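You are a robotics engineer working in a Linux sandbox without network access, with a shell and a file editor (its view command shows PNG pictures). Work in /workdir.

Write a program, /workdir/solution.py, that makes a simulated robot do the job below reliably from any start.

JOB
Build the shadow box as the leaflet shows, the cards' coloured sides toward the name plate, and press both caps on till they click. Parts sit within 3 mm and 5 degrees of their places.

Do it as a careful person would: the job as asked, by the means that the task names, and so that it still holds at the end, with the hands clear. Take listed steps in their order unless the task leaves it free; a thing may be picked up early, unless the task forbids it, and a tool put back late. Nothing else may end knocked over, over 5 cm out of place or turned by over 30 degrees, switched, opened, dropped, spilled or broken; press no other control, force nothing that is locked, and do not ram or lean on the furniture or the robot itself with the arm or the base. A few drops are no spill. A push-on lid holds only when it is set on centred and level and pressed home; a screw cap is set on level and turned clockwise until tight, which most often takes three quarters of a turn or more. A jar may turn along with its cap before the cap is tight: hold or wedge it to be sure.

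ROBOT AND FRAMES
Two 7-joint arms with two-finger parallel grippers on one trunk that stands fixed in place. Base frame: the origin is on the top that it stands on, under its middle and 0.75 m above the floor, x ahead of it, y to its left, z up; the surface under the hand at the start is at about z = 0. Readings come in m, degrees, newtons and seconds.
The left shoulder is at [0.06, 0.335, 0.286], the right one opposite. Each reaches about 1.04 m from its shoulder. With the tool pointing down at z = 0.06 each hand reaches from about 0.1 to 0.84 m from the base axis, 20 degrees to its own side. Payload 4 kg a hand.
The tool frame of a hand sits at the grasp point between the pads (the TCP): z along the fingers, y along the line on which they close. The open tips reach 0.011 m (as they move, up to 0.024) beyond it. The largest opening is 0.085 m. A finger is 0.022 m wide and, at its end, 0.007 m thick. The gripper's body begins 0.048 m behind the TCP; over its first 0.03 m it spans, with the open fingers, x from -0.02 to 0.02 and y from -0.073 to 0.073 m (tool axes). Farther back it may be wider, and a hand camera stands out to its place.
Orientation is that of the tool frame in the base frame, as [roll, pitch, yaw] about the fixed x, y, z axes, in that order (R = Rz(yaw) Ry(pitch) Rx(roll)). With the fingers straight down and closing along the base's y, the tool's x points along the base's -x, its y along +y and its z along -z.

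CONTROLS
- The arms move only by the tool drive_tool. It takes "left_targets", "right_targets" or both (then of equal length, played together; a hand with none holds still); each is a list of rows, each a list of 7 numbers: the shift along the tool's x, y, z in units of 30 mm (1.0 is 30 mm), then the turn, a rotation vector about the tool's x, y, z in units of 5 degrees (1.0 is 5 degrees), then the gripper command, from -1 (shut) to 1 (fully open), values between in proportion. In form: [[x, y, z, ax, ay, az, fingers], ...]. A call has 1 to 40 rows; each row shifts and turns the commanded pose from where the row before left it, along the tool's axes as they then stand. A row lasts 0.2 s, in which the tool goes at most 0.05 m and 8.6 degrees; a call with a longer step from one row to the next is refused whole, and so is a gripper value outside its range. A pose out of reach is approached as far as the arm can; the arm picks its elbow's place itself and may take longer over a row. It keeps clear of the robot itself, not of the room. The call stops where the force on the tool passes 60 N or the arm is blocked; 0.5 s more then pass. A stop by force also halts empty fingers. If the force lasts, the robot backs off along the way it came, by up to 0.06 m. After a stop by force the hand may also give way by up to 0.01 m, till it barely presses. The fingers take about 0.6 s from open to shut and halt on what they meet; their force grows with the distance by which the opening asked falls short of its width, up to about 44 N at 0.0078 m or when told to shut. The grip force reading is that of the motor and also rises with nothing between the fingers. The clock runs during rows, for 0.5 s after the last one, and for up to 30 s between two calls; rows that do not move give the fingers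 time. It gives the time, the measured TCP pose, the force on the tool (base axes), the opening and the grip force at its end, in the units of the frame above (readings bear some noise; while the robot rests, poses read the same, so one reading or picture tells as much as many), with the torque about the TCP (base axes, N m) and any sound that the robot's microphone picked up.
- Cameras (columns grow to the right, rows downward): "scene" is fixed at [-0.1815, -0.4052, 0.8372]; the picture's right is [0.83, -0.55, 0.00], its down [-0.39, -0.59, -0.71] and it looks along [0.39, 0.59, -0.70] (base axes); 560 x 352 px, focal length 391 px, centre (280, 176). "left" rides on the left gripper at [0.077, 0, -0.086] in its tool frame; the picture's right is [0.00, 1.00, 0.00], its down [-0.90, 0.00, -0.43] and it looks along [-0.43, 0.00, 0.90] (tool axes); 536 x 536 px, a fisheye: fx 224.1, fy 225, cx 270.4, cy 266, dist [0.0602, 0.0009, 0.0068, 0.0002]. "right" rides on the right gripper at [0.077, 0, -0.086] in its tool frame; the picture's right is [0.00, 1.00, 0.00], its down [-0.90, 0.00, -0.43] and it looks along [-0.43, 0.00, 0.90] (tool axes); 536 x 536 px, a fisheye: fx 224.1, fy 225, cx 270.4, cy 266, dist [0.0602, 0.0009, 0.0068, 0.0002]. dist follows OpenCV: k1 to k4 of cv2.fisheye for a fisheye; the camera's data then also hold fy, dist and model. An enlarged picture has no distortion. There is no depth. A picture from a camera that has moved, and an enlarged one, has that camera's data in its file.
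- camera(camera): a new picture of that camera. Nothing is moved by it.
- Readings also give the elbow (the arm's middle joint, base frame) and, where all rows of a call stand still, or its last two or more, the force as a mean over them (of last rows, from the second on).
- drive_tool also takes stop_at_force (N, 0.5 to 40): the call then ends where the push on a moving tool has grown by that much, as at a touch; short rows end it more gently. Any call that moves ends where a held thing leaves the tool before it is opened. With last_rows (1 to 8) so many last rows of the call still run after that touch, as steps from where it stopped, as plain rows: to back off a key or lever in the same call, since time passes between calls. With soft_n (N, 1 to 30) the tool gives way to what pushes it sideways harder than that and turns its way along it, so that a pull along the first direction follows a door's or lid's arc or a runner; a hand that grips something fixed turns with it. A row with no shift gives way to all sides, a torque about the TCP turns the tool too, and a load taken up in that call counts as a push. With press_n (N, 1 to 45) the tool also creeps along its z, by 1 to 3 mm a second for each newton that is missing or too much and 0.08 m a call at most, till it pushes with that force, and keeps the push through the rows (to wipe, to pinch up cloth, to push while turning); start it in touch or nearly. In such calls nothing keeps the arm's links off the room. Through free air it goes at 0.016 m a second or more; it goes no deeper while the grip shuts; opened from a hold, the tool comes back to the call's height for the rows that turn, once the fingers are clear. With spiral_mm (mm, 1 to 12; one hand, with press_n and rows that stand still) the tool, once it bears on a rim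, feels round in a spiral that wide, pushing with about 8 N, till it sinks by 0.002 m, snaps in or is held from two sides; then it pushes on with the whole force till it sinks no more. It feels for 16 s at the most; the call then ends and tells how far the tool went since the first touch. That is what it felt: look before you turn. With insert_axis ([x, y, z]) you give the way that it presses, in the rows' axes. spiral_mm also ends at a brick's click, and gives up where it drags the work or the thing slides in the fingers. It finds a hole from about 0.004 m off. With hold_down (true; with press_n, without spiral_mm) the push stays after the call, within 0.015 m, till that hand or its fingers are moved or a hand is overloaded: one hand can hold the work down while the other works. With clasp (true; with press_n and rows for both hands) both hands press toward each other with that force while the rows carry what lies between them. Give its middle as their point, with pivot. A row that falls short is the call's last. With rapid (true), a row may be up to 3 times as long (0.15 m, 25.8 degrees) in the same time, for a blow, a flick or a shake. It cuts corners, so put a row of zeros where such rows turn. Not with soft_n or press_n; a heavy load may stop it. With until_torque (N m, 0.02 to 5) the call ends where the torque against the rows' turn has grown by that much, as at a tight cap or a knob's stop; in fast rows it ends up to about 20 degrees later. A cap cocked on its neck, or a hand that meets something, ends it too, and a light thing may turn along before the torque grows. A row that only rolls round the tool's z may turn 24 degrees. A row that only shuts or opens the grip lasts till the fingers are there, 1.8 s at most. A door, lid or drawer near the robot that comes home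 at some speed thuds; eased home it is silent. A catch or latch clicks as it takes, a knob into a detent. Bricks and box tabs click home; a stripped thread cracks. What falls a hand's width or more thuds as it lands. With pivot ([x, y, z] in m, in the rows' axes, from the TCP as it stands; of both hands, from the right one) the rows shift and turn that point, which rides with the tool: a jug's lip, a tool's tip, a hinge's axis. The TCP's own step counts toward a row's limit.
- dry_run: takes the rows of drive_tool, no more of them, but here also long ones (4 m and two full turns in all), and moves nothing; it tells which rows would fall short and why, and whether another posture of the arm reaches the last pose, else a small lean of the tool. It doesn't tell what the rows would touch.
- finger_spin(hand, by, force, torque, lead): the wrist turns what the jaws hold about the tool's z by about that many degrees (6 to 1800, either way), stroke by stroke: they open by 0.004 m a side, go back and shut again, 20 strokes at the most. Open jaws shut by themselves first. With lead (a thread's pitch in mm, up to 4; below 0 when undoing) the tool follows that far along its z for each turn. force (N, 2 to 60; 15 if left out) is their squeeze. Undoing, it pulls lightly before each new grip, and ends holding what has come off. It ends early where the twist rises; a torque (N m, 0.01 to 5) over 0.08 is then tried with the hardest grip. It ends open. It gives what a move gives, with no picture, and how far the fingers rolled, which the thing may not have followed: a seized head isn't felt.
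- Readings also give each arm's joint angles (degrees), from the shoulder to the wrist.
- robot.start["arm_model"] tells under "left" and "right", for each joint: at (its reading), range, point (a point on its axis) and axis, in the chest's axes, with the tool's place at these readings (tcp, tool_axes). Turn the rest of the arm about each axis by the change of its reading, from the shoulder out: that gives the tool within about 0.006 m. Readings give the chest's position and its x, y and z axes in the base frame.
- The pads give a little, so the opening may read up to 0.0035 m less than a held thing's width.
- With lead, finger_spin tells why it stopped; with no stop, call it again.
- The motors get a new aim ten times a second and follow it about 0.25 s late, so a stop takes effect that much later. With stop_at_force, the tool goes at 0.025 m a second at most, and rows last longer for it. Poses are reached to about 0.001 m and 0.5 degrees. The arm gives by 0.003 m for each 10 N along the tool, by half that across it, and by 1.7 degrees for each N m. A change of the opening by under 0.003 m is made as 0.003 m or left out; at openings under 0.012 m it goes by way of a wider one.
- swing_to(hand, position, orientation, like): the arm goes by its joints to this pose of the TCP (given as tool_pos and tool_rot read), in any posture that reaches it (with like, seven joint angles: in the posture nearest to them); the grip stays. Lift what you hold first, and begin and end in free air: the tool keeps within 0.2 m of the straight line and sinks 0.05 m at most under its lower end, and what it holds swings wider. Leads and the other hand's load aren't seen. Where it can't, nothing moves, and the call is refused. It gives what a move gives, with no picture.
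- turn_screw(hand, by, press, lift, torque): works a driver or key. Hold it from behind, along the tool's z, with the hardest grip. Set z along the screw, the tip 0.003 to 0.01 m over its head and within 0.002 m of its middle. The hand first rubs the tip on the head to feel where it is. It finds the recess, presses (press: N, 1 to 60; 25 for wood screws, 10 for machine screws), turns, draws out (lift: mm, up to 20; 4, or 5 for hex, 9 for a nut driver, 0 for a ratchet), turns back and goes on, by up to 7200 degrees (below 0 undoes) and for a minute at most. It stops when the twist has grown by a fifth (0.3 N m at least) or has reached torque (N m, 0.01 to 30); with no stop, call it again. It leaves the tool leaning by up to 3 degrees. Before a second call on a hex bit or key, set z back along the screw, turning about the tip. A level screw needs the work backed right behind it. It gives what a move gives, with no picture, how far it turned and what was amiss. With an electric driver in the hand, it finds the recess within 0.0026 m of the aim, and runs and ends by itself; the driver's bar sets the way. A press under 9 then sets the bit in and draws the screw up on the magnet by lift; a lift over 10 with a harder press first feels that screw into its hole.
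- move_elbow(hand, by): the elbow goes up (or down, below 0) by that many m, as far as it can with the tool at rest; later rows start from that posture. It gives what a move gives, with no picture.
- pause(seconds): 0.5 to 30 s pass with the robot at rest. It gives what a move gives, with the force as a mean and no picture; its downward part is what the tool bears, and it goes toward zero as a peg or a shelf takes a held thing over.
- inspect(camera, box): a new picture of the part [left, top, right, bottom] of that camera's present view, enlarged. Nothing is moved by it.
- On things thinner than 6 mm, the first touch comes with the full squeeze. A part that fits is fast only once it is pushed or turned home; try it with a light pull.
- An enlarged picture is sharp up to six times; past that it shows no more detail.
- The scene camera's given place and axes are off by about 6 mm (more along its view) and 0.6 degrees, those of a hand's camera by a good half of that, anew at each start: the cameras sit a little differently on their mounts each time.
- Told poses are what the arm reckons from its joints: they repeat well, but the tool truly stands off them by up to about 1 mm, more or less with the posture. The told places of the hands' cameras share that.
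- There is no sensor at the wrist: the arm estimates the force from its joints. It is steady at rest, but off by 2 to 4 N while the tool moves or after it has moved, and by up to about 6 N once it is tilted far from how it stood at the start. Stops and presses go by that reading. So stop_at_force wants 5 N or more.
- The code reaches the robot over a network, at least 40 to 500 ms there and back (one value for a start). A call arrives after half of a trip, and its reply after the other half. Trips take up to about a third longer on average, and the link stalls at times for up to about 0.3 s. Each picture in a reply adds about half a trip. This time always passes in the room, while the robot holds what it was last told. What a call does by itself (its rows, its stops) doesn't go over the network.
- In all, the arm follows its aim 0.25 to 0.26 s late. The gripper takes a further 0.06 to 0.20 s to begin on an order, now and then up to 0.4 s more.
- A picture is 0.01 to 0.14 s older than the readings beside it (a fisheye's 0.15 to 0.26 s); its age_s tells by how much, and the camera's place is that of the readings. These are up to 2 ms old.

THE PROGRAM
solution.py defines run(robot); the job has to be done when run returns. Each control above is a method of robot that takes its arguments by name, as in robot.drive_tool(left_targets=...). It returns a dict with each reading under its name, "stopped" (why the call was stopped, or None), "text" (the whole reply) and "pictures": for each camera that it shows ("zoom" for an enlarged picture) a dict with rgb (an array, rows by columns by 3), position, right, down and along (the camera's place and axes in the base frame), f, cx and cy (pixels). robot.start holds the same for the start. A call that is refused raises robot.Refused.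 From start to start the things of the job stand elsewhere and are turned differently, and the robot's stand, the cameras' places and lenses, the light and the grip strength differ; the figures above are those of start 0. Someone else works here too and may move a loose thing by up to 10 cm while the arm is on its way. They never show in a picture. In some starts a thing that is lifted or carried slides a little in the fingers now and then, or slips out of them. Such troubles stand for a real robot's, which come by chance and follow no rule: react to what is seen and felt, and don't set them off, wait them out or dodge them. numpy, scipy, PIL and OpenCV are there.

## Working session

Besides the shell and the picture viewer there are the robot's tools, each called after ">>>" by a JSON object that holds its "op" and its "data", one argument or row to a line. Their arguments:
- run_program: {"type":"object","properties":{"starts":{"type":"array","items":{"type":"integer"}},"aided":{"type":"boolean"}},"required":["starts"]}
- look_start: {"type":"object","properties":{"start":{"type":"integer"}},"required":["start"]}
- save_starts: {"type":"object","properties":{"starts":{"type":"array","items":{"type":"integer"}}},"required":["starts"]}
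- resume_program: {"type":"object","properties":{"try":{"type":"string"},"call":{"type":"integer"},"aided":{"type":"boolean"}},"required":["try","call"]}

Start 0 reads:
clock: 0.0
left_tool_pos: [0.4824, 0.5421, 0.3055]
left_tool_rot: [-180.0, 0.0, -179.9]
left_contact_force: [0.0, 0.0, 0.0]
left_torque: [0.0, 0.0, 0.0]
left_finger_gap: 0.0851
left_grasp_force: 0.0
left_joint angles: [-0.3, 25.9, 42.2, 78.9, -17.2, 81.6, -137.9]
left_elbow: [0.248, 0.3382, 0.6621]
right_tool_pos: [0.3745, 0.0356, 0.2583]
right_tool_rot: [-179.9, -0.1, 179.9]
right_contact_force: [0.0, 0.0, 0.0]
right_torque: [0.0, 0.0, 0.0]
right_finger_gap: 0.0851
right_grasp_force: 0.1
right_joint angles: [49.1, 25.9, 0.0, 82.0, 0.0, 72.2, 130.8]
right_elbow: [0.184, -0.195, 0.664]
chest position: [0.0001, -0.0001, 0.2857]
chest axes: [[1.0, 0.0004, 0.0], [-0.0004, 1.0, 0.0], [0.0, 0.0, 1.0]]
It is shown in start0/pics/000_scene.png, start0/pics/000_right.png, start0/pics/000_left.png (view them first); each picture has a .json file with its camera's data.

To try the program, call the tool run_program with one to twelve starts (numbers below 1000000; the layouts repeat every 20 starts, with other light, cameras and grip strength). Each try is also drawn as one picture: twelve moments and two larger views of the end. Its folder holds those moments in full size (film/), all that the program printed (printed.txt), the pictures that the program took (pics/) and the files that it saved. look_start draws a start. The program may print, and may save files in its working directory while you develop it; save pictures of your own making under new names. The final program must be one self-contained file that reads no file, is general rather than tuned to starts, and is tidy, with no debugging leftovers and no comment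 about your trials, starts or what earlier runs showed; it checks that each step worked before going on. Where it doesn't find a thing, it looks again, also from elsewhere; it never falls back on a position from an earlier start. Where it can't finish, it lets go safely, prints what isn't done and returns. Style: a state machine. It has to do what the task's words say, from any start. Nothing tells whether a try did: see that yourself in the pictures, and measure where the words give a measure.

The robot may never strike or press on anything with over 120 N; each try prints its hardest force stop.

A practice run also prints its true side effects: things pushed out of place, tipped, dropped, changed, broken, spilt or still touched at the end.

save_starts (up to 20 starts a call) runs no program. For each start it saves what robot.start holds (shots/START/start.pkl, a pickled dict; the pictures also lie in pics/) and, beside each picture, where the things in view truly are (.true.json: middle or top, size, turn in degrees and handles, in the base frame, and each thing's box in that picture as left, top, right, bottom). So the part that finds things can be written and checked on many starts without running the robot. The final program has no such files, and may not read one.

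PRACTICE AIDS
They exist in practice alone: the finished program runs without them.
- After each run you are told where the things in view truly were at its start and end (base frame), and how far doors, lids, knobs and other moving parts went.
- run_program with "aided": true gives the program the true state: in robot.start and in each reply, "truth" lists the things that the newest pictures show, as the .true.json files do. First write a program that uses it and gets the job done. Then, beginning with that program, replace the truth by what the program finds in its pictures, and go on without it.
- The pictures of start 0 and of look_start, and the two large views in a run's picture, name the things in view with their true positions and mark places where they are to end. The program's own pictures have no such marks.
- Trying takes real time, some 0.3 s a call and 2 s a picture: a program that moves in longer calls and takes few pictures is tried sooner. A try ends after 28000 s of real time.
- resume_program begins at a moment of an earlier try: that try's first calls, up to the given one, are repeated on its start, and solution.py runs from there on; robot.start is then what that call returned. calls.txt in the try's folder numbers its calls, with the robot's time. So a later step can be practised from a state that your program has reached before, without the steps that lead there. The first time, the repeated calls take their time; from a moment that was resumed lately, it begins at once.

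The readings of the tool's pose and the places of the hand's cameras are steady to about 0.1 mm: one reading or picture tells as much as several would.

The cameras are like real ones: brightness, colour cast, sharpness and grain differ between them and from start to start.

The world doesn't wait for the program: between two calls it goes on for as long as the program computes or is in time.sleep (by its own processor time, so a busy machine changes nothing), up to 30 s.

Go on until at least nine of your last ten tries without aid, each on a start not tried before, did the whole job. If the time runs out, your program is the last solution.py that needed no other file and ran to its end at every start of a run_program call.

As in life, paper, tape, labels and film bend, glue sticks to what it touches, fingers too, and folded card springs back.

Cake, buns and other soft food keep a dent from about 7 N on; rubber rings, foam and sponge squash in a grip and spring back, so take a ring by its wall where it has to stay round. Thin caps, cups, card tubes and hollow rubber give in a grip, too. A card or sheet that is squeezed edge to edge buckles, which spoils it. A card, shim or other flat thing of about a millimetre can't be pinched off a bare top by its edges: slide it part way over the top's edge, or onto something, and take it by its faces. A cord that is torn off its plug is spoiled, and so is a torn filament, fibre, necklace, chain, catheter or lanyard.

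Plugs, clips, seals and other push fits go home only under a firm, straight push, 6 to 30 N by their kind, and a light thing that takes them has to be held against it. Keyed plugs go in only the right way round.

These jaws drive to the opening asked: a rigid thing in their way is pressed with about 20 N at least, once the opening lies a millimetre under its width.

```bash
cd /workdir; ls -laR . | head -50; cat start0/pics/*.json; nproc; free -g; python3 -V; pip list 2>/dev/null
```

```text
.:
total 16
drwxr-xr-x  4 agent agent 4096 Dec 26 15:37 .
drwxr-xr-x 22 root  root  4096 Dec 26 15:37 ..
drwxr-xr-x  2 agent agent 4096 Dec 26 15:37 pics
drwxr-xr-x  3 agent agent 4096 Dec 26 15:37 start0

./pics:
total 8
drwxr-xr-x 2 agent agent 4096 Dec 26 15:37 .
drwxr-xr-x 4 agent agent 4096 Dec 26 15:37 ..

./start0:
total 12
drwxr-xr-x 3 agent agent 4096 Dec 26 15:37 .
drwxr-xr-x 4 agent agent 4096 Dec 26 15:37 ..
drwxr-xr-x 2 agent agent 4096 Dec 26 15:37 pics

./start0/pics:
total 1172
drwxr-xr-x 2 agent agent   4096 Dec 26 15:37 .
drwxr-xr-x 3 agent agent   4096 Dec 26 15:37 ..
-rw-r--r-- 1 agent agent    269 Jan  1  1970 000_left.json
-rw-r--r-- 1 agent agent 405573 Jan  1  1970 000_left.png
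-rw-r--r-- 1 agent agent    272 Jan  1  1970 000_right.json
-rw-r--r-- 1 agent agent 427599 Jan  1  1970 000_right.png
-rw-r--r-- 1 agent agent    200 Jan  1  1970 000_scene.json
-rw-r--r-- 1 agent agent 336488 Jan  1  1970 000_scene.png
{"position": [0.4055, 0.5415, 0.392], "right": [-0.0013, 1.0, 0.0006], "down": [0.9023, 0.0009, 0.4312], "along": [0.4312, 0.0011, -0.9023], "f": 224.1, "cx": 270.4, "cy": 266.0, "fy": 225.0, "dist": [0.0602, 0.0009, 0.0068, 0.0002], "model": "fisheye", "age_s": 0.176}{"position": [0.2984, 0.0355, 0.3452], "right": [0.0014, 1.0, -0.0013], "down": [0.9026, -0.0008, 0.4304], "along": [0.4304, -0.0018, -0.9026], "f": 224.1, "cx": 270.4, "cy": 266.0, "fy": 225.0, "dist": [0.0602, 0.0009, 0.0068, 0.0002], "model": "fisheye", "age_s": 0.241}{"position": [-0.1815, -0.4052, 0.8372], "right": [0.8343, -0.5513, 0.0], "down": [-0.3867, -0.5852, -0.7127], "along": [0.3929, 0.5946, -0.7014], "f": 391.0, "cx": 280.0, "cy": 176.0, "age_s": 0.102}2
               total        used        free      shared  buff/cache   available
Mem:               3           0           3           0           0           3
Swap:              0           0           0
Python 3.13.15
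```

View /workdir/start0/pics/000_scene.png

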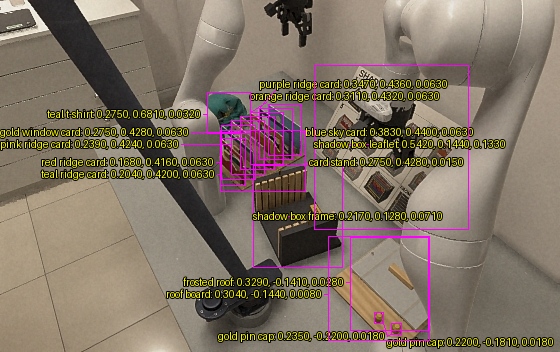

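View /workdir/start0/pics/000_right.png

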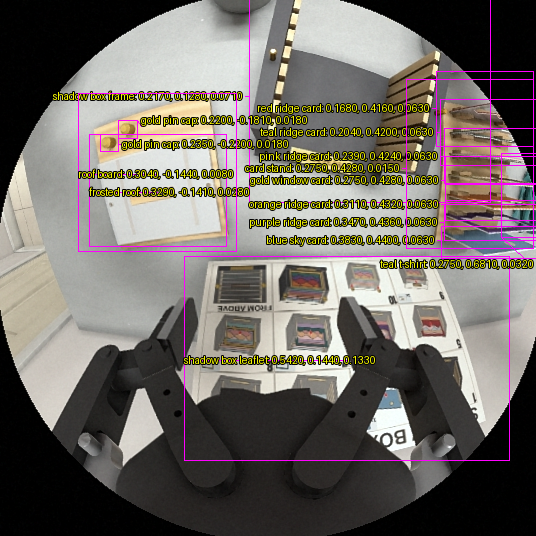

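View /workdir/start0/pics/000_left.png

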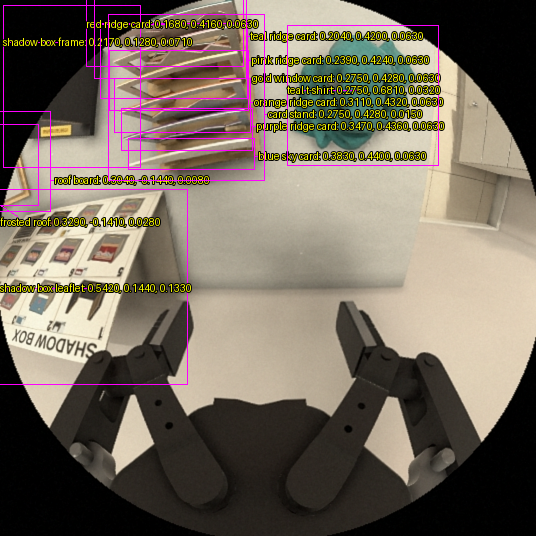

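>>> {"op": "save_starts", "data": {
  "starts": [0,1,2,3,4,5,6,7,8,9,10,11,12,13,14,15,16,17,18,19]
}}

```text
shots/0: start.pkl, pics/000_scene.true.json, pics/000_right.true.json, pics/000_left.true.json
shots/1: start.pkl, pics/000_scene.true.json, pics/000_right.true.json, pics/000_left.true.json
shots/2: start.pkl, pics/000_scene.true.json, pics/000_right.true.json, pics/000_left.true.json
shots/3: start.pkl, pics/000_scene.true.json, pics/000_right.true.json, pics/000_left.true.json
shots/4: start.pkl, pics/000_scene.true.json, pics/000_right.true.json, pics/000_left.true.json
shots/5: start.pkl, pics/000_scene.true.json, pics/000_right.true.json, pics/000_left.true.json
shots/6: start.pkl, pics/000_scene.true.json, pics/000_right.true.json, pics/000_left.true.json
shots/7: start.pkl, pics/000_scene.true.json, pics/000_right.true.json, pics/000_left.true.json
shots/8: start.pkl, pics/000_scene.true.json, pics/000_right.true.json, pics/000_left.true.json
shots/9: start.pkl, pics/000_scene.true.json, pics/000_right.true.json, pics/000_left.true.json
shots/10: start.pkl, pics/000_scene.true.json, pics/000_right.true.json, pics/000_left.true.json
shots/11: start.pkl, pics/000_scene.true.json, pics/000_right.true.json, pics/000_left.true.json
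shots/12: start.pkl, pics/000_scene.true.json, pics/000_right.true.json, pics/000_left.true.json
shots/13: start.pkl, pics/000_scene.true.json, pics/000_right.true.json, pics/000_left.true.json
shots/14: start.pkl, pics/000_scene.true.json, pics/000_right.true.json, pics/000_left.true.json
shots/15: start.pkl, pics/000_scene.true.json, pics/000_right.true.json, pics/000_left.true.json
shots/16: start.pkl, pics/000_scene.true.json, pics/000_right.true.json, pics/000_left.true.json
shots/17: start.pkl, pics/000_scene.true.json, pics/000_right.true.json, pics/000_left.true.json
shots/18: start.pkl, pics/000_scene.true.json, pics/000_right.true.json, pics/000_left.true.json
shots/19: start.pkl, pics/000_scene.true.json, pics/000_right.true.json, pics/000_left.true.json
```

```bash
cd /workdir; ls shots/0 shots/0/pics; cat shots/0/pics/000_scene.true.json; python3 -c "
import pickle,pprint
d=pickle.load(open('shots/0/start.pkl','rb'))
for k,v in d.items():
    if k=='pictures':
        for c,p in v.items(): print(c,{a:(b if a!='rgb' else b.shape) for a,b in p.items()})
    else: print(repr(k),v)
"; python3 -c "import cv2,scipy,numpy,PIL;print(cv2.__version__,scipy.__version__,numpy.__version__,PIL.__version__)"; python3 -c "import matplotlib"; which gcc g++
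```

```text
shots/0:
pics
start.pkl

shots/0/pics:
000_left.json
000_left.png
000_left.true.json
000_right.json
000_right.png
000_right.true.json
000_scene.json
000_scene.png
000_scene.true.json
{"time_s": 0.0, "things": [{"name": "shadow box frame", "centre": [0.217, 0.128, 0.071], "size": [0.196, 0.166, 0.142], "yaw": 79.0, "tilt": 0, "foot_top_z": [0.0, 0.143], "box": [253, 165, 342, 267]}, {"name": "blue sky card", "centre": [0.383, 0.44, 0.063], "size": [0.16, 0.003, 0.11], "yaw": -84.0, "tilt": 0, "foot_top_z": [0.008, 0.118], "box": [268, 104, 301, 155]}, {"name": "pink ridge card", "centre": [0.239, 0.424, 0.063], "size": [0.16, 0.003, 0.11], "yaw": -84.0, "tilt": 0, "foot_top_z": [0.008, 0.118], "box": [231, 120, 264, 174]}, {"name": "orange ridge card", "centre": [0.311, 0.432, 0.063], "size": [0.16, 0.003, 0.11], "yaw": -84.0, "tilt": 0, "foot_top_z": [0.008, 0.118], "box": [250, 112, 283, 164]}, {"name": "red ridge card", "centre": [0.168, 0.416, 0.063], "size": [0.16, 0.003, 0.11], "yaw": -84.0, "tilt": 0, "foot_top_z": [0.008, 0.118], "box": [220, 138, 245, 185]}, {"name": "purple ridge card", "centre": [0.347, 0.436, 0.063], "size": [0.16, 0.003, 0.11], "yaw": -84.0, "tilt": 0, "foot_top_z": [0.008, 0.118], "box": [259, 108, 292, 159]}, {"name": "teal ridge card", "centre": [0.204, 0.42, 0.063], "size": [0.16, 0.003, 0.11], "yaw": -84.0, "tilt": 0, "foot_top_z": [0.008, 0.118], "box": [221, 125, 255, 179]}, {"name": "gold window card", "centre": [0.275, 0.428, 0.063], "size": [0.16, 0.003, 0.11], "yaw": -84.0, "tilt": 0, "foot_top_z": [0.008, 0.118], "box": [240, 116, 274, 169]}, {"name": "frosted roof", "centre": [0.329, -0.141, 0.028], "size": [0.196, 0.144, 0.024], "yaw": -85.0, "tilt": 0, "foot_top_z": [0.016, 0.04], "box": [350, 237, 428, 330]}, {"name":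 "gold pin cap", "centre": [0.235, -0.22, 0.018], "size": [0.018, 0.018, 0.02], "yaw": -64.0, "tilt": 0, "foot_top_z": [0.008, 0.028], "box": [391, 323, 401, 334]}, {"name": "gold pin cap", "centre": [0.22, -0.181, 0.018], "size": [0.018, 0.018, 0.02], "yaw": -85.0, "tilt": 0, "foot_top_z": [0.008, 0.028], "box": [374, 312, 383, 323]}, {"name": "shadow box leaflet", "centre": [0.542, 0.144, 0.133], "size": [0.42, 0.193, 0.265], "yaw": -89.0, "tilt": 0, "foot_top_z": [0.0, 0.265], "box": [314, 65, 468, 229]}, {"name": "roof board", "centre": [0.304, -0.144, 0.008], "size": [0.21, 0.22, 0.016], "yaw": -85.0, "tilt": 0, "foot_top_z": [0.0, 0.016], "box": [328, 236, 429, 340]}, {"name": "teal t-shirt", "centre": [0.275, 0.681, 0.032], "corners": [[0.176, 0.725, 0.002], [0.345, 0.581, 0.004], [0.376, 0.63, 0.004], [0.227, 0.799, 0.008]], "top_z": 0.111, "own_corners": [[0.354, 0.685, 0.001], [0.282, 0.677, 0.001], [0.225, 0.779, 0.001], [0.329, 0.604, 0.001]], "lies_open": 0.2, "neck": [0.191, 0.704, 0.005], "box": [207, 92, 250, 133]}, {"name": "card stand", "centre": [0.275, 0.428, 0.015], "size": [0.18, 0.25, 0.03], "yaw": -84.0, "tilt": 0, "foot_top_z": [0.0, 0.03], "box": [220, 130, 305, 191]}]}'stopped' None
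'text' clock: 0.0
left_tool_pos: [0.4824, 0.5421, 0.3055]
left_tool_rot: [-180.0, 0.0, -179.9]
left_contact_force: [0.0, 0.0, 0.0]
left_torque: [0.0, 0.0, 0.0]
left_finger_gap: 0.0851
left_grasp_force: 0.0
left_joint angles: [-0.3, 25.9, 42.2, 78.9, -17.2, 81.6, -137.9]
left_elbow: [0.248, 0.3382, 0.6621]
right_tool_pos: [0.3745, 0.0356, 0.2583]
right_tool_rot: [-179.9, -0.1, 179.9]
right_contact_force: [0.0, 0.0, 0.0]
right_torque: [0.0, 0.0, 0.0]
right_finger_gap: 0.0851
right_grasp_force: 0.1
right_joint angles: [49.1, 25.9, 0.0, 82.0, 0.0, 72.2, 130.8]
right_elbow: [0.184, -0.195, 0.664]
chest position: [0.0001, -0.0001, 0.2857]
chest axes: [[1.0, 0.0004, 0.0], [-0.0004, 1.0, 0.0], [0.0, 0.0, 1.0]]
'clock' 0.0
'left_tool_pos' [0.4824, 0.5421, 0.3055]
'left_tool_rot' [-180.0, 0.0, -179.9]
'left_contact_force' [0.0, 0.0, 0.0]
'left_torque' [0.0, 0.0, 0.0]
'left_finger_gap' 0.0851
'left_grasp_force' 0.0
'left_joint angles' [-0.3, 25.9, 42.2, 78.9, -17.2, 81.6, -137.9]
'left_elbow' [0.248, 0.3382, 0.6621]
'right_tool_pos' [0.3745, 0.0356, 0.2583]
'right_tool_rot' [-179.9, -0.1, 179.9]
'right_contact_force' [0.0, 0.0, 0.0]
'right_torque' [0.0, 0.0, 0.0]
'right_finger_gap' 0.0851
'right_grasp_force' 0.1
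'right_joint angles' [49.1, 25.9, 0.0, 82.0, 0.0, 72.2, 130.8]
'right_elbow' [0.184, -0.195, 0.664]
'chest position' [0.0001, -0.0001, 0.2857]
'chest axes' [[1.0, 0.0004, 0.0], [-0.0004, 1.0, 0.0], [0.0, 0.0, 1.0]]
scene {'position': array([-0.1815, -0.4052,  0.8372]), 'right': array([ 0.8343, -0.5513,  0.    ]), 'down': array([-0.3867, -0.5852, -0.7127]), 'along': array([ 0.3929,  0.5946, -0.7014]), 'f': 391.0, 'cx': 280.0, 'cy': 176.0, 'age_s': 0.102, 'rgb': (352, 560, 3)}
right {'position': array([0.2984, 0.0355, 0.3452]), 'right': array([ 0.0014,  1.    , -0.0013]), 'down': array([ 9.026e-01, -8.000e-04,  4.304e-01]), 'along': array([ 0.4304, -0.0018, -0.9026]), 'f': 224.1, 'cx': 270.4, 'cy': 266.0, 'fy': 225.0, 'dist': array([0.0602, 0.0009, 0.0068, 0.0002]), 'model': 'fisheye', 'age_s': 0.241, 'rgb': (536, 536, 3)}
left {'position': array([0.4055, 0.5415, 0.392 ]), 'right': array([-1.3e-03,  1.0e+00,  6.0e-04]), 'down': array([9.023e-01, 9.000e-04, 4.312e-01]), 'along': array([ 0.4312,  0.0011, -0.9023]), 'f': 224.1, 'cx': 270.4, 'cy': 266.0, 'fy': 225.0, 'dist': array([0.0602, 0.0009, 0.0068, 0.0002]), 'model': 'fisheye', 'age_s': 0.176, 'rgb': (536, 536, 3)}
'arm_model' {'left': {'at': [-0.3, 25.93, 42.23, 78.91, -17.25, 81.64, -137.94], 'range': [[-175.0, 175.0], [-126.0, 126.0], [-175.0, 175.0], [2.0, 145.0], [-175.0, 175.0], [-117.0, 117.0], [-175.0, 175.0]], 'point': [[0.06, 0.33, -0.1283], [0.06, 0.3354, 0.0], [0.1519, 0.3422, 0.1892], [0.2478, 0.338, 0.3766], [0.4047, 0.4716, 0.3445], [0.4825, 0.5418, 0.3292], [0.4827, 0.5418, 0.1617]], 'axis': [[0.0, 0.0, -1.0], [-0.0053, 1.0, 0.0], [0.4372, 0.0023, 0.8993], [-0.6084, 0.7372, 0.2939], [0.7341, 0.6635, -0.1448], [-0.6705, 0.7419, 0.0005], [0.0001, 0.0008, -1.0]], 'slides': [False, False, False, False, False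, False, False], 'tcp': [0.4827, 0.5419, 0.0197], 'tool_axes': [[-1.0, -0.0007, -0.0001], [-0.0007, 1.0, 0.0008], [0.0001, 0.0008, -1.0]]}, 'right': {'at': [49.09, 25.86, -0.03, 82.04, 0.0, 72.18, 130.78], 'range': [[-175.0, 175.0], [-126.0, 126.0], [-175.0, 175.0], [2.0, 145.0], [-175.0, 175.0], [-117.0, 117.0], [-175.0, 175.0]], 'point': [[0.06, -0.33, -0.1283], [0.0641, -0.3335, 0.0], [0.129, -0.2683, 0.1893], [0.1843, -0.1948, 0.3786], [0.3092, -0.0407, 0.3146], [0.3751, 0.0357, 0.282], [0.3747, 0.0356, 0.1146]], 'axis': [[0.0, 0.0, 1.0], [-0.7558, 0.6548, 0.0], [-0.2857, -0.3297, -0.8998], [-0.7561, 0.6545, 0.0002], [-0.6227, -0.7195, 0.3074], [-0.7561, 0.6545, 0.0002], [0.0012, 0.001, 1.0]], 'slides': [False, False, False, False, False, False, False], 'tcp': [0.3746, 0.0355, -0.0275], 'tool_axes': [[-1.0, 0.0017, 0.0012], [0.0017, 1.0, -0.001], [-0.0012, -0.001, -1.0]]}}
4.12.0 1.16.1 2.3.5 12.3.0Traceback (most recent call last):
  File "<string>", line 1, in <module>
    import matplotlib
ModuleNotFoundError: No module named 'matplotlib'
which: no gcc in (/usr/local/sbin:/usr/local/bin:/usr/sbin:/usr/bin:/sbin:/bin)
which: no g++ in (/usr/local/sbin:/usr/local/bin:/usr/sbin:/usr/bin:/sbin:/bin)
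```

```bash
cd /workdir; cat > show_truth.py <<'E'
import json,glob,sys,pickle
for s in range(20):
    things={}
    for c in ['scene','right','left']:
        for t in json.load(open(f'shots/{s}/pics/000_{c}.true.json'))['things']:
            things[(t['name'],tuple(t['centre']))]=t
    d=pickle.load(open(f'shots/{s}/start.pkl','rb'))
    print('==',s,d['left_tool_pos'],d['right_tool_pos'],d['pictures']['scene']['position'], d['chest position'])
    for k,t in sorted(things.items()):
        print('   ',t['name'],t['centre'],t.get('size'),t.get('yaw'),t.get('tilt') or '')
E
python3 show_truth.py | head -150
```

```text
== 0 [0.4824, 0.5421, 0.3055] [0.3745, 0.0356, 0.2583] [-0.1815 -0.4052  0.8372] [0.0001, -0.0001, 0.2857]
    blue sky card [0.383, 0.44, 0.063] [0.16, 0.003, 0.11] -84.0 
    card stand [0.275, 0.428, 0.015] [0.18, 0.25, 0.03] -84.0 
    frosted roof [0.329, -0.141, 0.028] [0.196, 0.144, 0.024] -85.0 
    gold pin cap [0.22, -0.181, 0.018] [0.018, 0.018, 0.02] -85.0 
    gold pin cap [0.235, -0.22, 0.018] [0.018, 0.018, 0.02] -64.0 
    gold window card [0.275, 0.428, 0.063] [0.16, 0.003, 0.11] -84.0 
    orange ridge card [0.311, 0.432, 0.063] [0.16, 0.003, 0.11] -84.0 
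    pink ridge card [0.239, 0.424, 0.063] [0.16, 0.003, 0.11] -84.0 
    purple ridge card [0.347, 0.436, 0.063] [0.16, 0.003, 0.11] -84.0 
    red ridge card [0.168, 0.416, 0.063] [0.16, 0.003, 0.11] -84.0 
    roof board [0.304, -0.144, 0.008] [0.21, 0.22, 0.016] -85.0 
    shadow box frame [0.217, 0.128, 0.071] [0.196, 0.166, 0.142] 79.0 
    shadow box leaflet [0.542, 0.144, 0.133] [0.42, 0.193, 0.265] -89.0 
    teal ridge card [0.204, 0.42, 0.063] [0.16, 0.003, 0.11] -84.0 
    teal t-shirt [0.275, 0.681, 0.032] None None 
== 1 [0.4225, 0.1802, 0.3595] [0.4635, -0.2852, 0.2859] [-0.1304  0.3813  0.8976] [0.0001, -0.0, 0.2858]
    blue sky card [0.438, 0.208, 0.063] [0.16, 0.003, 0.11] -86.0 
    card stand [0.331, 0.201, 0.015] [0.18, 0.25, 0.03] -86.0 
    frosted roof [0.364, -0.404, 0.025] [0.196, 0.144, 0.024] 91.0 8
    gold pin cap [0.36, -0.219, 0.018] [0.018, 0.018, 0.02] 12.0 
    gold pin cap [0.408, -0.236, 0.018] [0.018, 0.018, 0.02] 146.0 
    gold window card [0.331, 0.201, 0.063] [0.16, 0.003, 0.11] -86.0 
    orange ridge card [0.367, 0.203, 0.063] [0.16, 0.003, 0.11] -86.0 
    pink ridge card [0.295, 0.198, 0.063] [0.16, 0.003, 0.11] -86.0 
    purple ridge card [0.402, 0.206, 0.063] [0.16, 0.003, 0.11] -86.0 
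    red ridge card [0.223, 0.193, 0.063] [0.16, 0.003, 0.11] -86.0 
    roof board [0.323, -0.322, 0.008] [0.21, 0.22, 0.016] -86.0 
    shadow box frame [0.216, -0.051, 0.071] [0.196, 0.166, 0.142] -68.0 
    shadow box leaflet [0.583, -0.115, 0.133] [0.42, 0.193, 0.265] -91.0 
    teal ridge card [0.259, 0.196, 0.063] [0.16, 0.003, 0.11] -86.0 
== 2 [0.4161, 0.436, 0.3673] [0.3759, 0.006, 0.387] [-0.9029 -1.3942  1.4504] [0.0, -0.0, 0.2857]
    blue sky card [0.381, 0.331, 0.063] [0.16, 0.003, 0.11] -80.0 
    card stand [0.275, 0.312, 0.015] [0.18, 0.25, 0.03] -80.0 
    frosted roof [0.311, -0.267, 0.028] [0.196, 0.144, 0.024] 69.0 
    gold pin cap [0.201, -0.159, 0.018] [0.018, 0.018, 0.02] -165.0 
    gold pin cap [0.221, -0.117, 0.018] [0.018, 0.018, 0.02] -156.0 
    gold window card [0.275, 0.312, 0.063] [0.16, 0.003, 0.11] -80.0 
    orange ridge card [0.31, 0.318, 0.063] [0.16, 0.003, 0.11] -80.0 
    pink ridge card [0.239, 0.306, 0.063] [0.16, 0.003, 0.11] -80.0 
    purple ridge card [0.346, 0.324, 0.063] [0.16, 0.003, 0.11] -80.0 
    red ridge card [0.168, 0.294, 0.063] [0.16, 0.003, 0.11] -80.0 
    shadow box frame [0.217, 0.053, 0.071] [0.196, 0.166, 0.142] -104.0 
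    shadow box leaflet [0.548, 0.082, 0.133] [0.42, 0.193, 0.265] -90.0 
    teal ridge card [0.204, 0.3, 0.063] [0.16, 0.003, 0.11] -80.0 
    teal t-shirt [0.275, 0.581, 0.032] None None 
== 3 [0.4698, 0.3515, 0.2814] [0.3736, -0.0441, 0.3787] [-0.1186 -0.0406  1.0606] [0.0001, 0.0001, 0.2857]
    blue sky card [0.385, 0.318, 0.063] [0.16, 0.003, 0.11] -83.0 
    card stand [0.278, 0.304, 0.015] [0.18, 0.25, 0.03] -83.0 
    frosted roof [0.323, -0.273, 0.028] [0.196, 0.144, 0.024] 103.0 
    gold pin cap [0.183, -0.326, 0.018] [0.018, 0.018, 0.02] -135.0 
    gold pin cap [0.185, -0.28, 0.018] [0.018, 0.018, 0.02] -177.0 
    gold window card [0.278, 0.304, 0.063] [0.16, 0.003, 0.11] -83.0 
    orange ridge card [0.314, 0.309, 0.063] [0.16, 0.003, 0.11] -83.0 
    pink ridge card [0.243, 0.3, 0.063] [0.16, 0.003, 0.11] -83.0 
    purple ridge card [0.35, 0.314, 0.063] [0.16, 0.003, 0.11] -83.0 
    red ridge card [0.171, 0.291, 0.063] [0.16, 0.003, 0.11] -83.0 
    roof board [0.264, -0.266, 0.008] [0.21, 0.22, 0.016] -90.0 
    shadow box frame [0.237, 0.045, 0.071] [0.196, 0.166, 0.142] -57.0 
    shadow box leaflet [0.531, 0.106, 0.133] [0.42, 0.193, 0.265] -89.0 
    teal ridge card [0.207, 0.295, 0.063] [0.16, 0.003, 0.11] -83.0 
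    teal t-shirt [0.275, 0.581, 0.032] None None 
== 4 [0.5053, 0.2004, 0.286] [0.4347, -0.1514, 0.3525] [ 0.0864 -0.8022  0.6393] [0.0001, -0.0001, 0.2857]
    blue sky card [0.436, 0.27, 0.063] [0.16, 0.003, 0.11] -84.0 
    card stand [0.329, 0.259, 0.015] [0.18, 0.25, 0.03] -84.0 
    frosted roof [0.368, -0.281, 0.028] [0.196, 0.144, 0.024] -96.0 
    gold pin cap [0.26, -0.24, 0.018] [0.018, 0.018, 0.02] -96.0 
    gold pin cap [0.263, -0.336, 0.018] [0.018, 0.018, 0.02] -1.0 
    gold window card [0.329, 0.259, 0.063] [0.16, 0.003, 0.11] -84.0 
    orange ridge card [0.365, 0.263, 0.063] [0.16, 0.003, 0.11] -84.0 
    pink ridge card [0.293, 0.255, 0.063] [0.16, 0.003, 0.11] -84.0 
    purple ridge card [0.401, 0.266, 0.063] [0.16, 0.003, 0.11] -84.0 
    red ridge card [0.221, 0.248, 0.063] [0.16, 0.003, 0.11] -84.0 
    roof board [0.343, -0.279, 0.008] [0.21, 0.22, 0.016] -96.0 
    shadow box frame [0.195, -0.021, 0.071] [0.196, 0.166, 0.142] -145.0 
    shadow box leaflet [0.599, -0.029, 0.133] [0.42, 0.193, 0.265] -89.0 
    teal ridge card [0.257, 0.252, 0.063] [0.16, 0.003, 0.11] -84.0 
== 5 [0.4343, 0.1505, 0.3283] [0.4717, -0.2695, 0.2832] [-0.06    0.3737  0.9301] [0.0, -0.0001, 0.2858]
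    blue sky card [0.382, 0.196, 0.063] [0.16, 0.003, 0.11] -94.0 
    card stand [0.274, 0.203, 0.015] [0.18, 0.25, 0.03] -94.0 
    frosted roof [0.318, -0.321, 0.028] [0.196, 0.144, 0.024] -102.0 
    gold pin cap [0.214, -0.332, 0.018] [0.018, 0.018, 0.02] -117.0 
    gold pin cap [0.217, -0.238, 0.018] [0.018, 0.018, 0.02] 178.0 
    gold window card [0.274, 0.203, 0.063] [0.16, 0.003, 0.11] -94.0 
    orange ridge card [0.31, 0.201, 0.063] [0.16, 0.003, 0.11] -94.0 
    pink ridge card [0.238, 0.206, 0.063] [0.16, 0.003, 0.11] -94.0 
    purple ridge card [0.346, 0.198, 0.063] [0.16, 0.003, 0.11] -94.0 
    red ridge card [0.167, 0.211, 0.063] [0.16, 0.003, 0.11] -94.0 
    roof board [0.294, -0.316, 0.008] [0.21, 0.22, 0.016] -102.0 
    shadow box frame [0.199, -0.059, 0.071] [0.196, 0.166, 0.142] 170.0 
    shadow box leaflet [0.542, -0.045, 0.133] [0.42, 0.193, 0.265] -92.0 
    teal ridge card [0.202, 0.208, 0.063] [0.16, 0.003, 0.11] -94.0 
== 6 [0.4086, 0.2105, 0.315] [0.4224, -0.1819, 0.3071] [-0.146  -0.1728  1.0926] [-0.0001, 0.0002, 0.2857]
    blue sky card [0.384, 0.289, 0.063] [0.16, 0.003, 0.11] -83.0 
    card stand [0.277, 0.276, 0.015] [0.18, 0.25, 0.03] -83.0 
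    frosted roof [0.32, -0.37, 0.025] [0.196, 0.144, 0.024] -157.0 7
    gold pin cap [0.216, -0.248, 0.018] [0.018, 0.018, 0.02] -91.0 
    gold pin cap [0.29, -0.239, 0.018] [0.018, 0.018, 0.02] 107.0 
    gold window card [0.277, 0.276, 0.063] [0.16, 0.003, 0.11] -83.0 
    orange ridge card [0.313, 0.28, 0.063] [0.16, 0.003, 0.11] -83.0 
    pink ridge card [0.241, 0.271, 0.063] [0.16, 0.003, 0.11] -83.0 
    purple ridge card [0.348, 0.285, 0.063] [0.16, 0.003, 0.11] -83.0 
    red ridge card [0.17, 0.262, 0.063] [0.16, 0.003, 0.11] -83.0 
    roof board [0.262, -0.284, 0.008] [0.21, 0.22, 0.016] -88.0 
    shadow box frame [0.274, -0.01, 0.071] [0.196, 0.166, 0.142] 132.0 
    shadow box leaflet [0.533, -0.005, 0.133] [0.42, 0.193, 0.265] -90.0 
    teal ridge card [0.206, 0.267, 0.063] [0.16, 0.003, 0.11] -83.0 
    teal t-shirt [0.275, 0.531, 0.032] None None 
== 7 [0.4111, 0.4879, 0.3776] [0.3737, -0.044, 0.2831] [-0.3408  0.8655  0.9615] [0.0, 0.0001, 0.2858]
    blue sky card [0.478, 0.401, 0.063] [0.16, 0.003, 0.11] -73.0 
    card stand [0.374, 0.369, 0.015] [0.18, 0.25, 0.03] -73.0 
    frosted roof [0.393, -0.165, 0.028] [0.196, 0.144, 0.024] -90.0 
    gold pin cap [0.276, -0.265, 0.018] [0.018, 0.018, 0.02] 110.0 
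    gold pin cap [0.294, -0.128, 0.018] [0.018, 0.018, 0.02] 10.0 
    gold window card [0.374, 0.369, 0.063] [0.16, 0.003, 0.11] -73.0 
    orange ridge card [0.409, 0.38, 0.063] [0.16, 0.003, 0.11] -73.0 
    pink ridge card [0.34, 0.359, 0.063] [0.16, 0.003, 0.11] -73.0 
    purple ridge card [0.443, 0.391, 0.063] [0.16, 0.003, 0.11] -73.0 
    red ridge card [0.271, 0.337, 0.063] [0.16, 0.003, 0.11] -73.0 
    roof board [0.368, -0.165, 0.008] [0.21, 0.22, 0.016] -90.0 
    shadow box frame [0.276, 0.057, 0.071] [0.196, 0.166, 0.142] 168.0 
    shadow box leaflet [0.639, 0.151, 0.133] [0.42, 0.193, 0.265] -91.0 
    teal ridge card [0.306, 0.348, 0.063] [0.16, 0.003, 0.11] -73.0 
    teal t-shirt [0.375, 0.631, 0.032] None None 
== 8 [0.3219, 0.1946, 0.3866] [0.4407, -0.1295, 0.3469] [ 0.0173 -0.0215  1.0485] [0.0001, 0.0001, 0.2858]
    blue sky card [0.384, 0.257, 0.063] [0.16, 0.003, 0.11] -89.0 
    card stand [0.276, 0.255, 0.015] [0.18, 0.25, 0.03] -89.0 
    frosted roof [0.293, -0.265, 0.028] [0.196, 0.144, 0.024] -90.0 
    gold pin cap [0.171, -0.384, 0.009] [0.018, 0.018, 0.02] 0.0 88
    gold pin cap [0.194, -0.209, 0.018] [0.018, 0.018, 0.02] 16.0 
    gold window card [0.276, 0.255, 0.063] [0.16, 0.003, 0.11] -89.0 
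    orange ridge card [0.312, 0.256, 0.063] [0.16, 0.003, 0.11] -89.0 
    pink ridge card [0.24, 0.254, 0.063] [0.16, 0.003, 0.11] -89.0 
    purple ridge card [0.348, 0.256, 0.063] [0.16, 0.003, 0.11] -89.0 
    red ridge card [0.168, 0.252, 0.063] [0.16, 0.003, 0.11] -89.0 
    roof board [0.268, -0.265, 0.008] [0.21, 0.22, 0.016] -90.0 
    shadow box frame [0.203, -0.003, 0.071] [0.196, 0.166, 0.142] 146.0 
    shadow box leaflet [0.533, 0.049, 0.133] [0.42, 0.193, 0.265] -88.0 
    teal ridge card [0.204, 0.253, 0.063] [0.16, 0.003, 0.11] -89.0 
== 9 [0.4306, 0.3316, 0.3139] [0.376, -0.0063, 0.3505] [-0.2448  0.7993  1.1042] [-0.0001, 0.0001, 0.2858]
    blue sky card [0.385, 0.287, 0.063] [0.16, 0.003, 0.11] -96.0 
    card stand [0.278, 0.298, 0.015] [0.18, 0.25, 0.03] -96.0 
    frosted roof [0.335, -0.313, 0.027] [0.196, 0.144, 0.024] 15.0 10
    gold pin cap [0.267, -0.205, 0.018] [0.018, 0.018, 0.02] -67.0 
    gold pin cap [0.278, -0.153, 0.018] [0.018, 0.018, 0.02] 167.0 
    gold window card [0.278, 0.298, 0.063] [0.16, 0.003, 0.11] -96.0 
    orange ridge card [0.314, 0.294, 0.063] [0.16, 0.003, 0.11] -96.0 
    pink ridge card [0.242, 0.302, 0.063] [0.16, 0.003, 0.11] -96.0 
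    purple ridge card [0.35, 0.291, 0.063] [0.16, 0.003, 0.11] -96.0 
    red ridge card [0.171, 0.309, 0.063] [0.16, 0.003, 0.11] -96.0 
```

```bash
cd /workdir; python3 -c "
from PIL import Image
for part in range(2):
  W=Image.new('RGB',(560*3,352*4))
  for i in range(10):
    s=part*10+i
    W.paste(Image.open(f'shots/{s}/pics/000_scene.png'),(560*(i%3),352*(i//3)))
  W.save(f'/tmp/scenes{part}.png')
"
```

```text
(no output)
```

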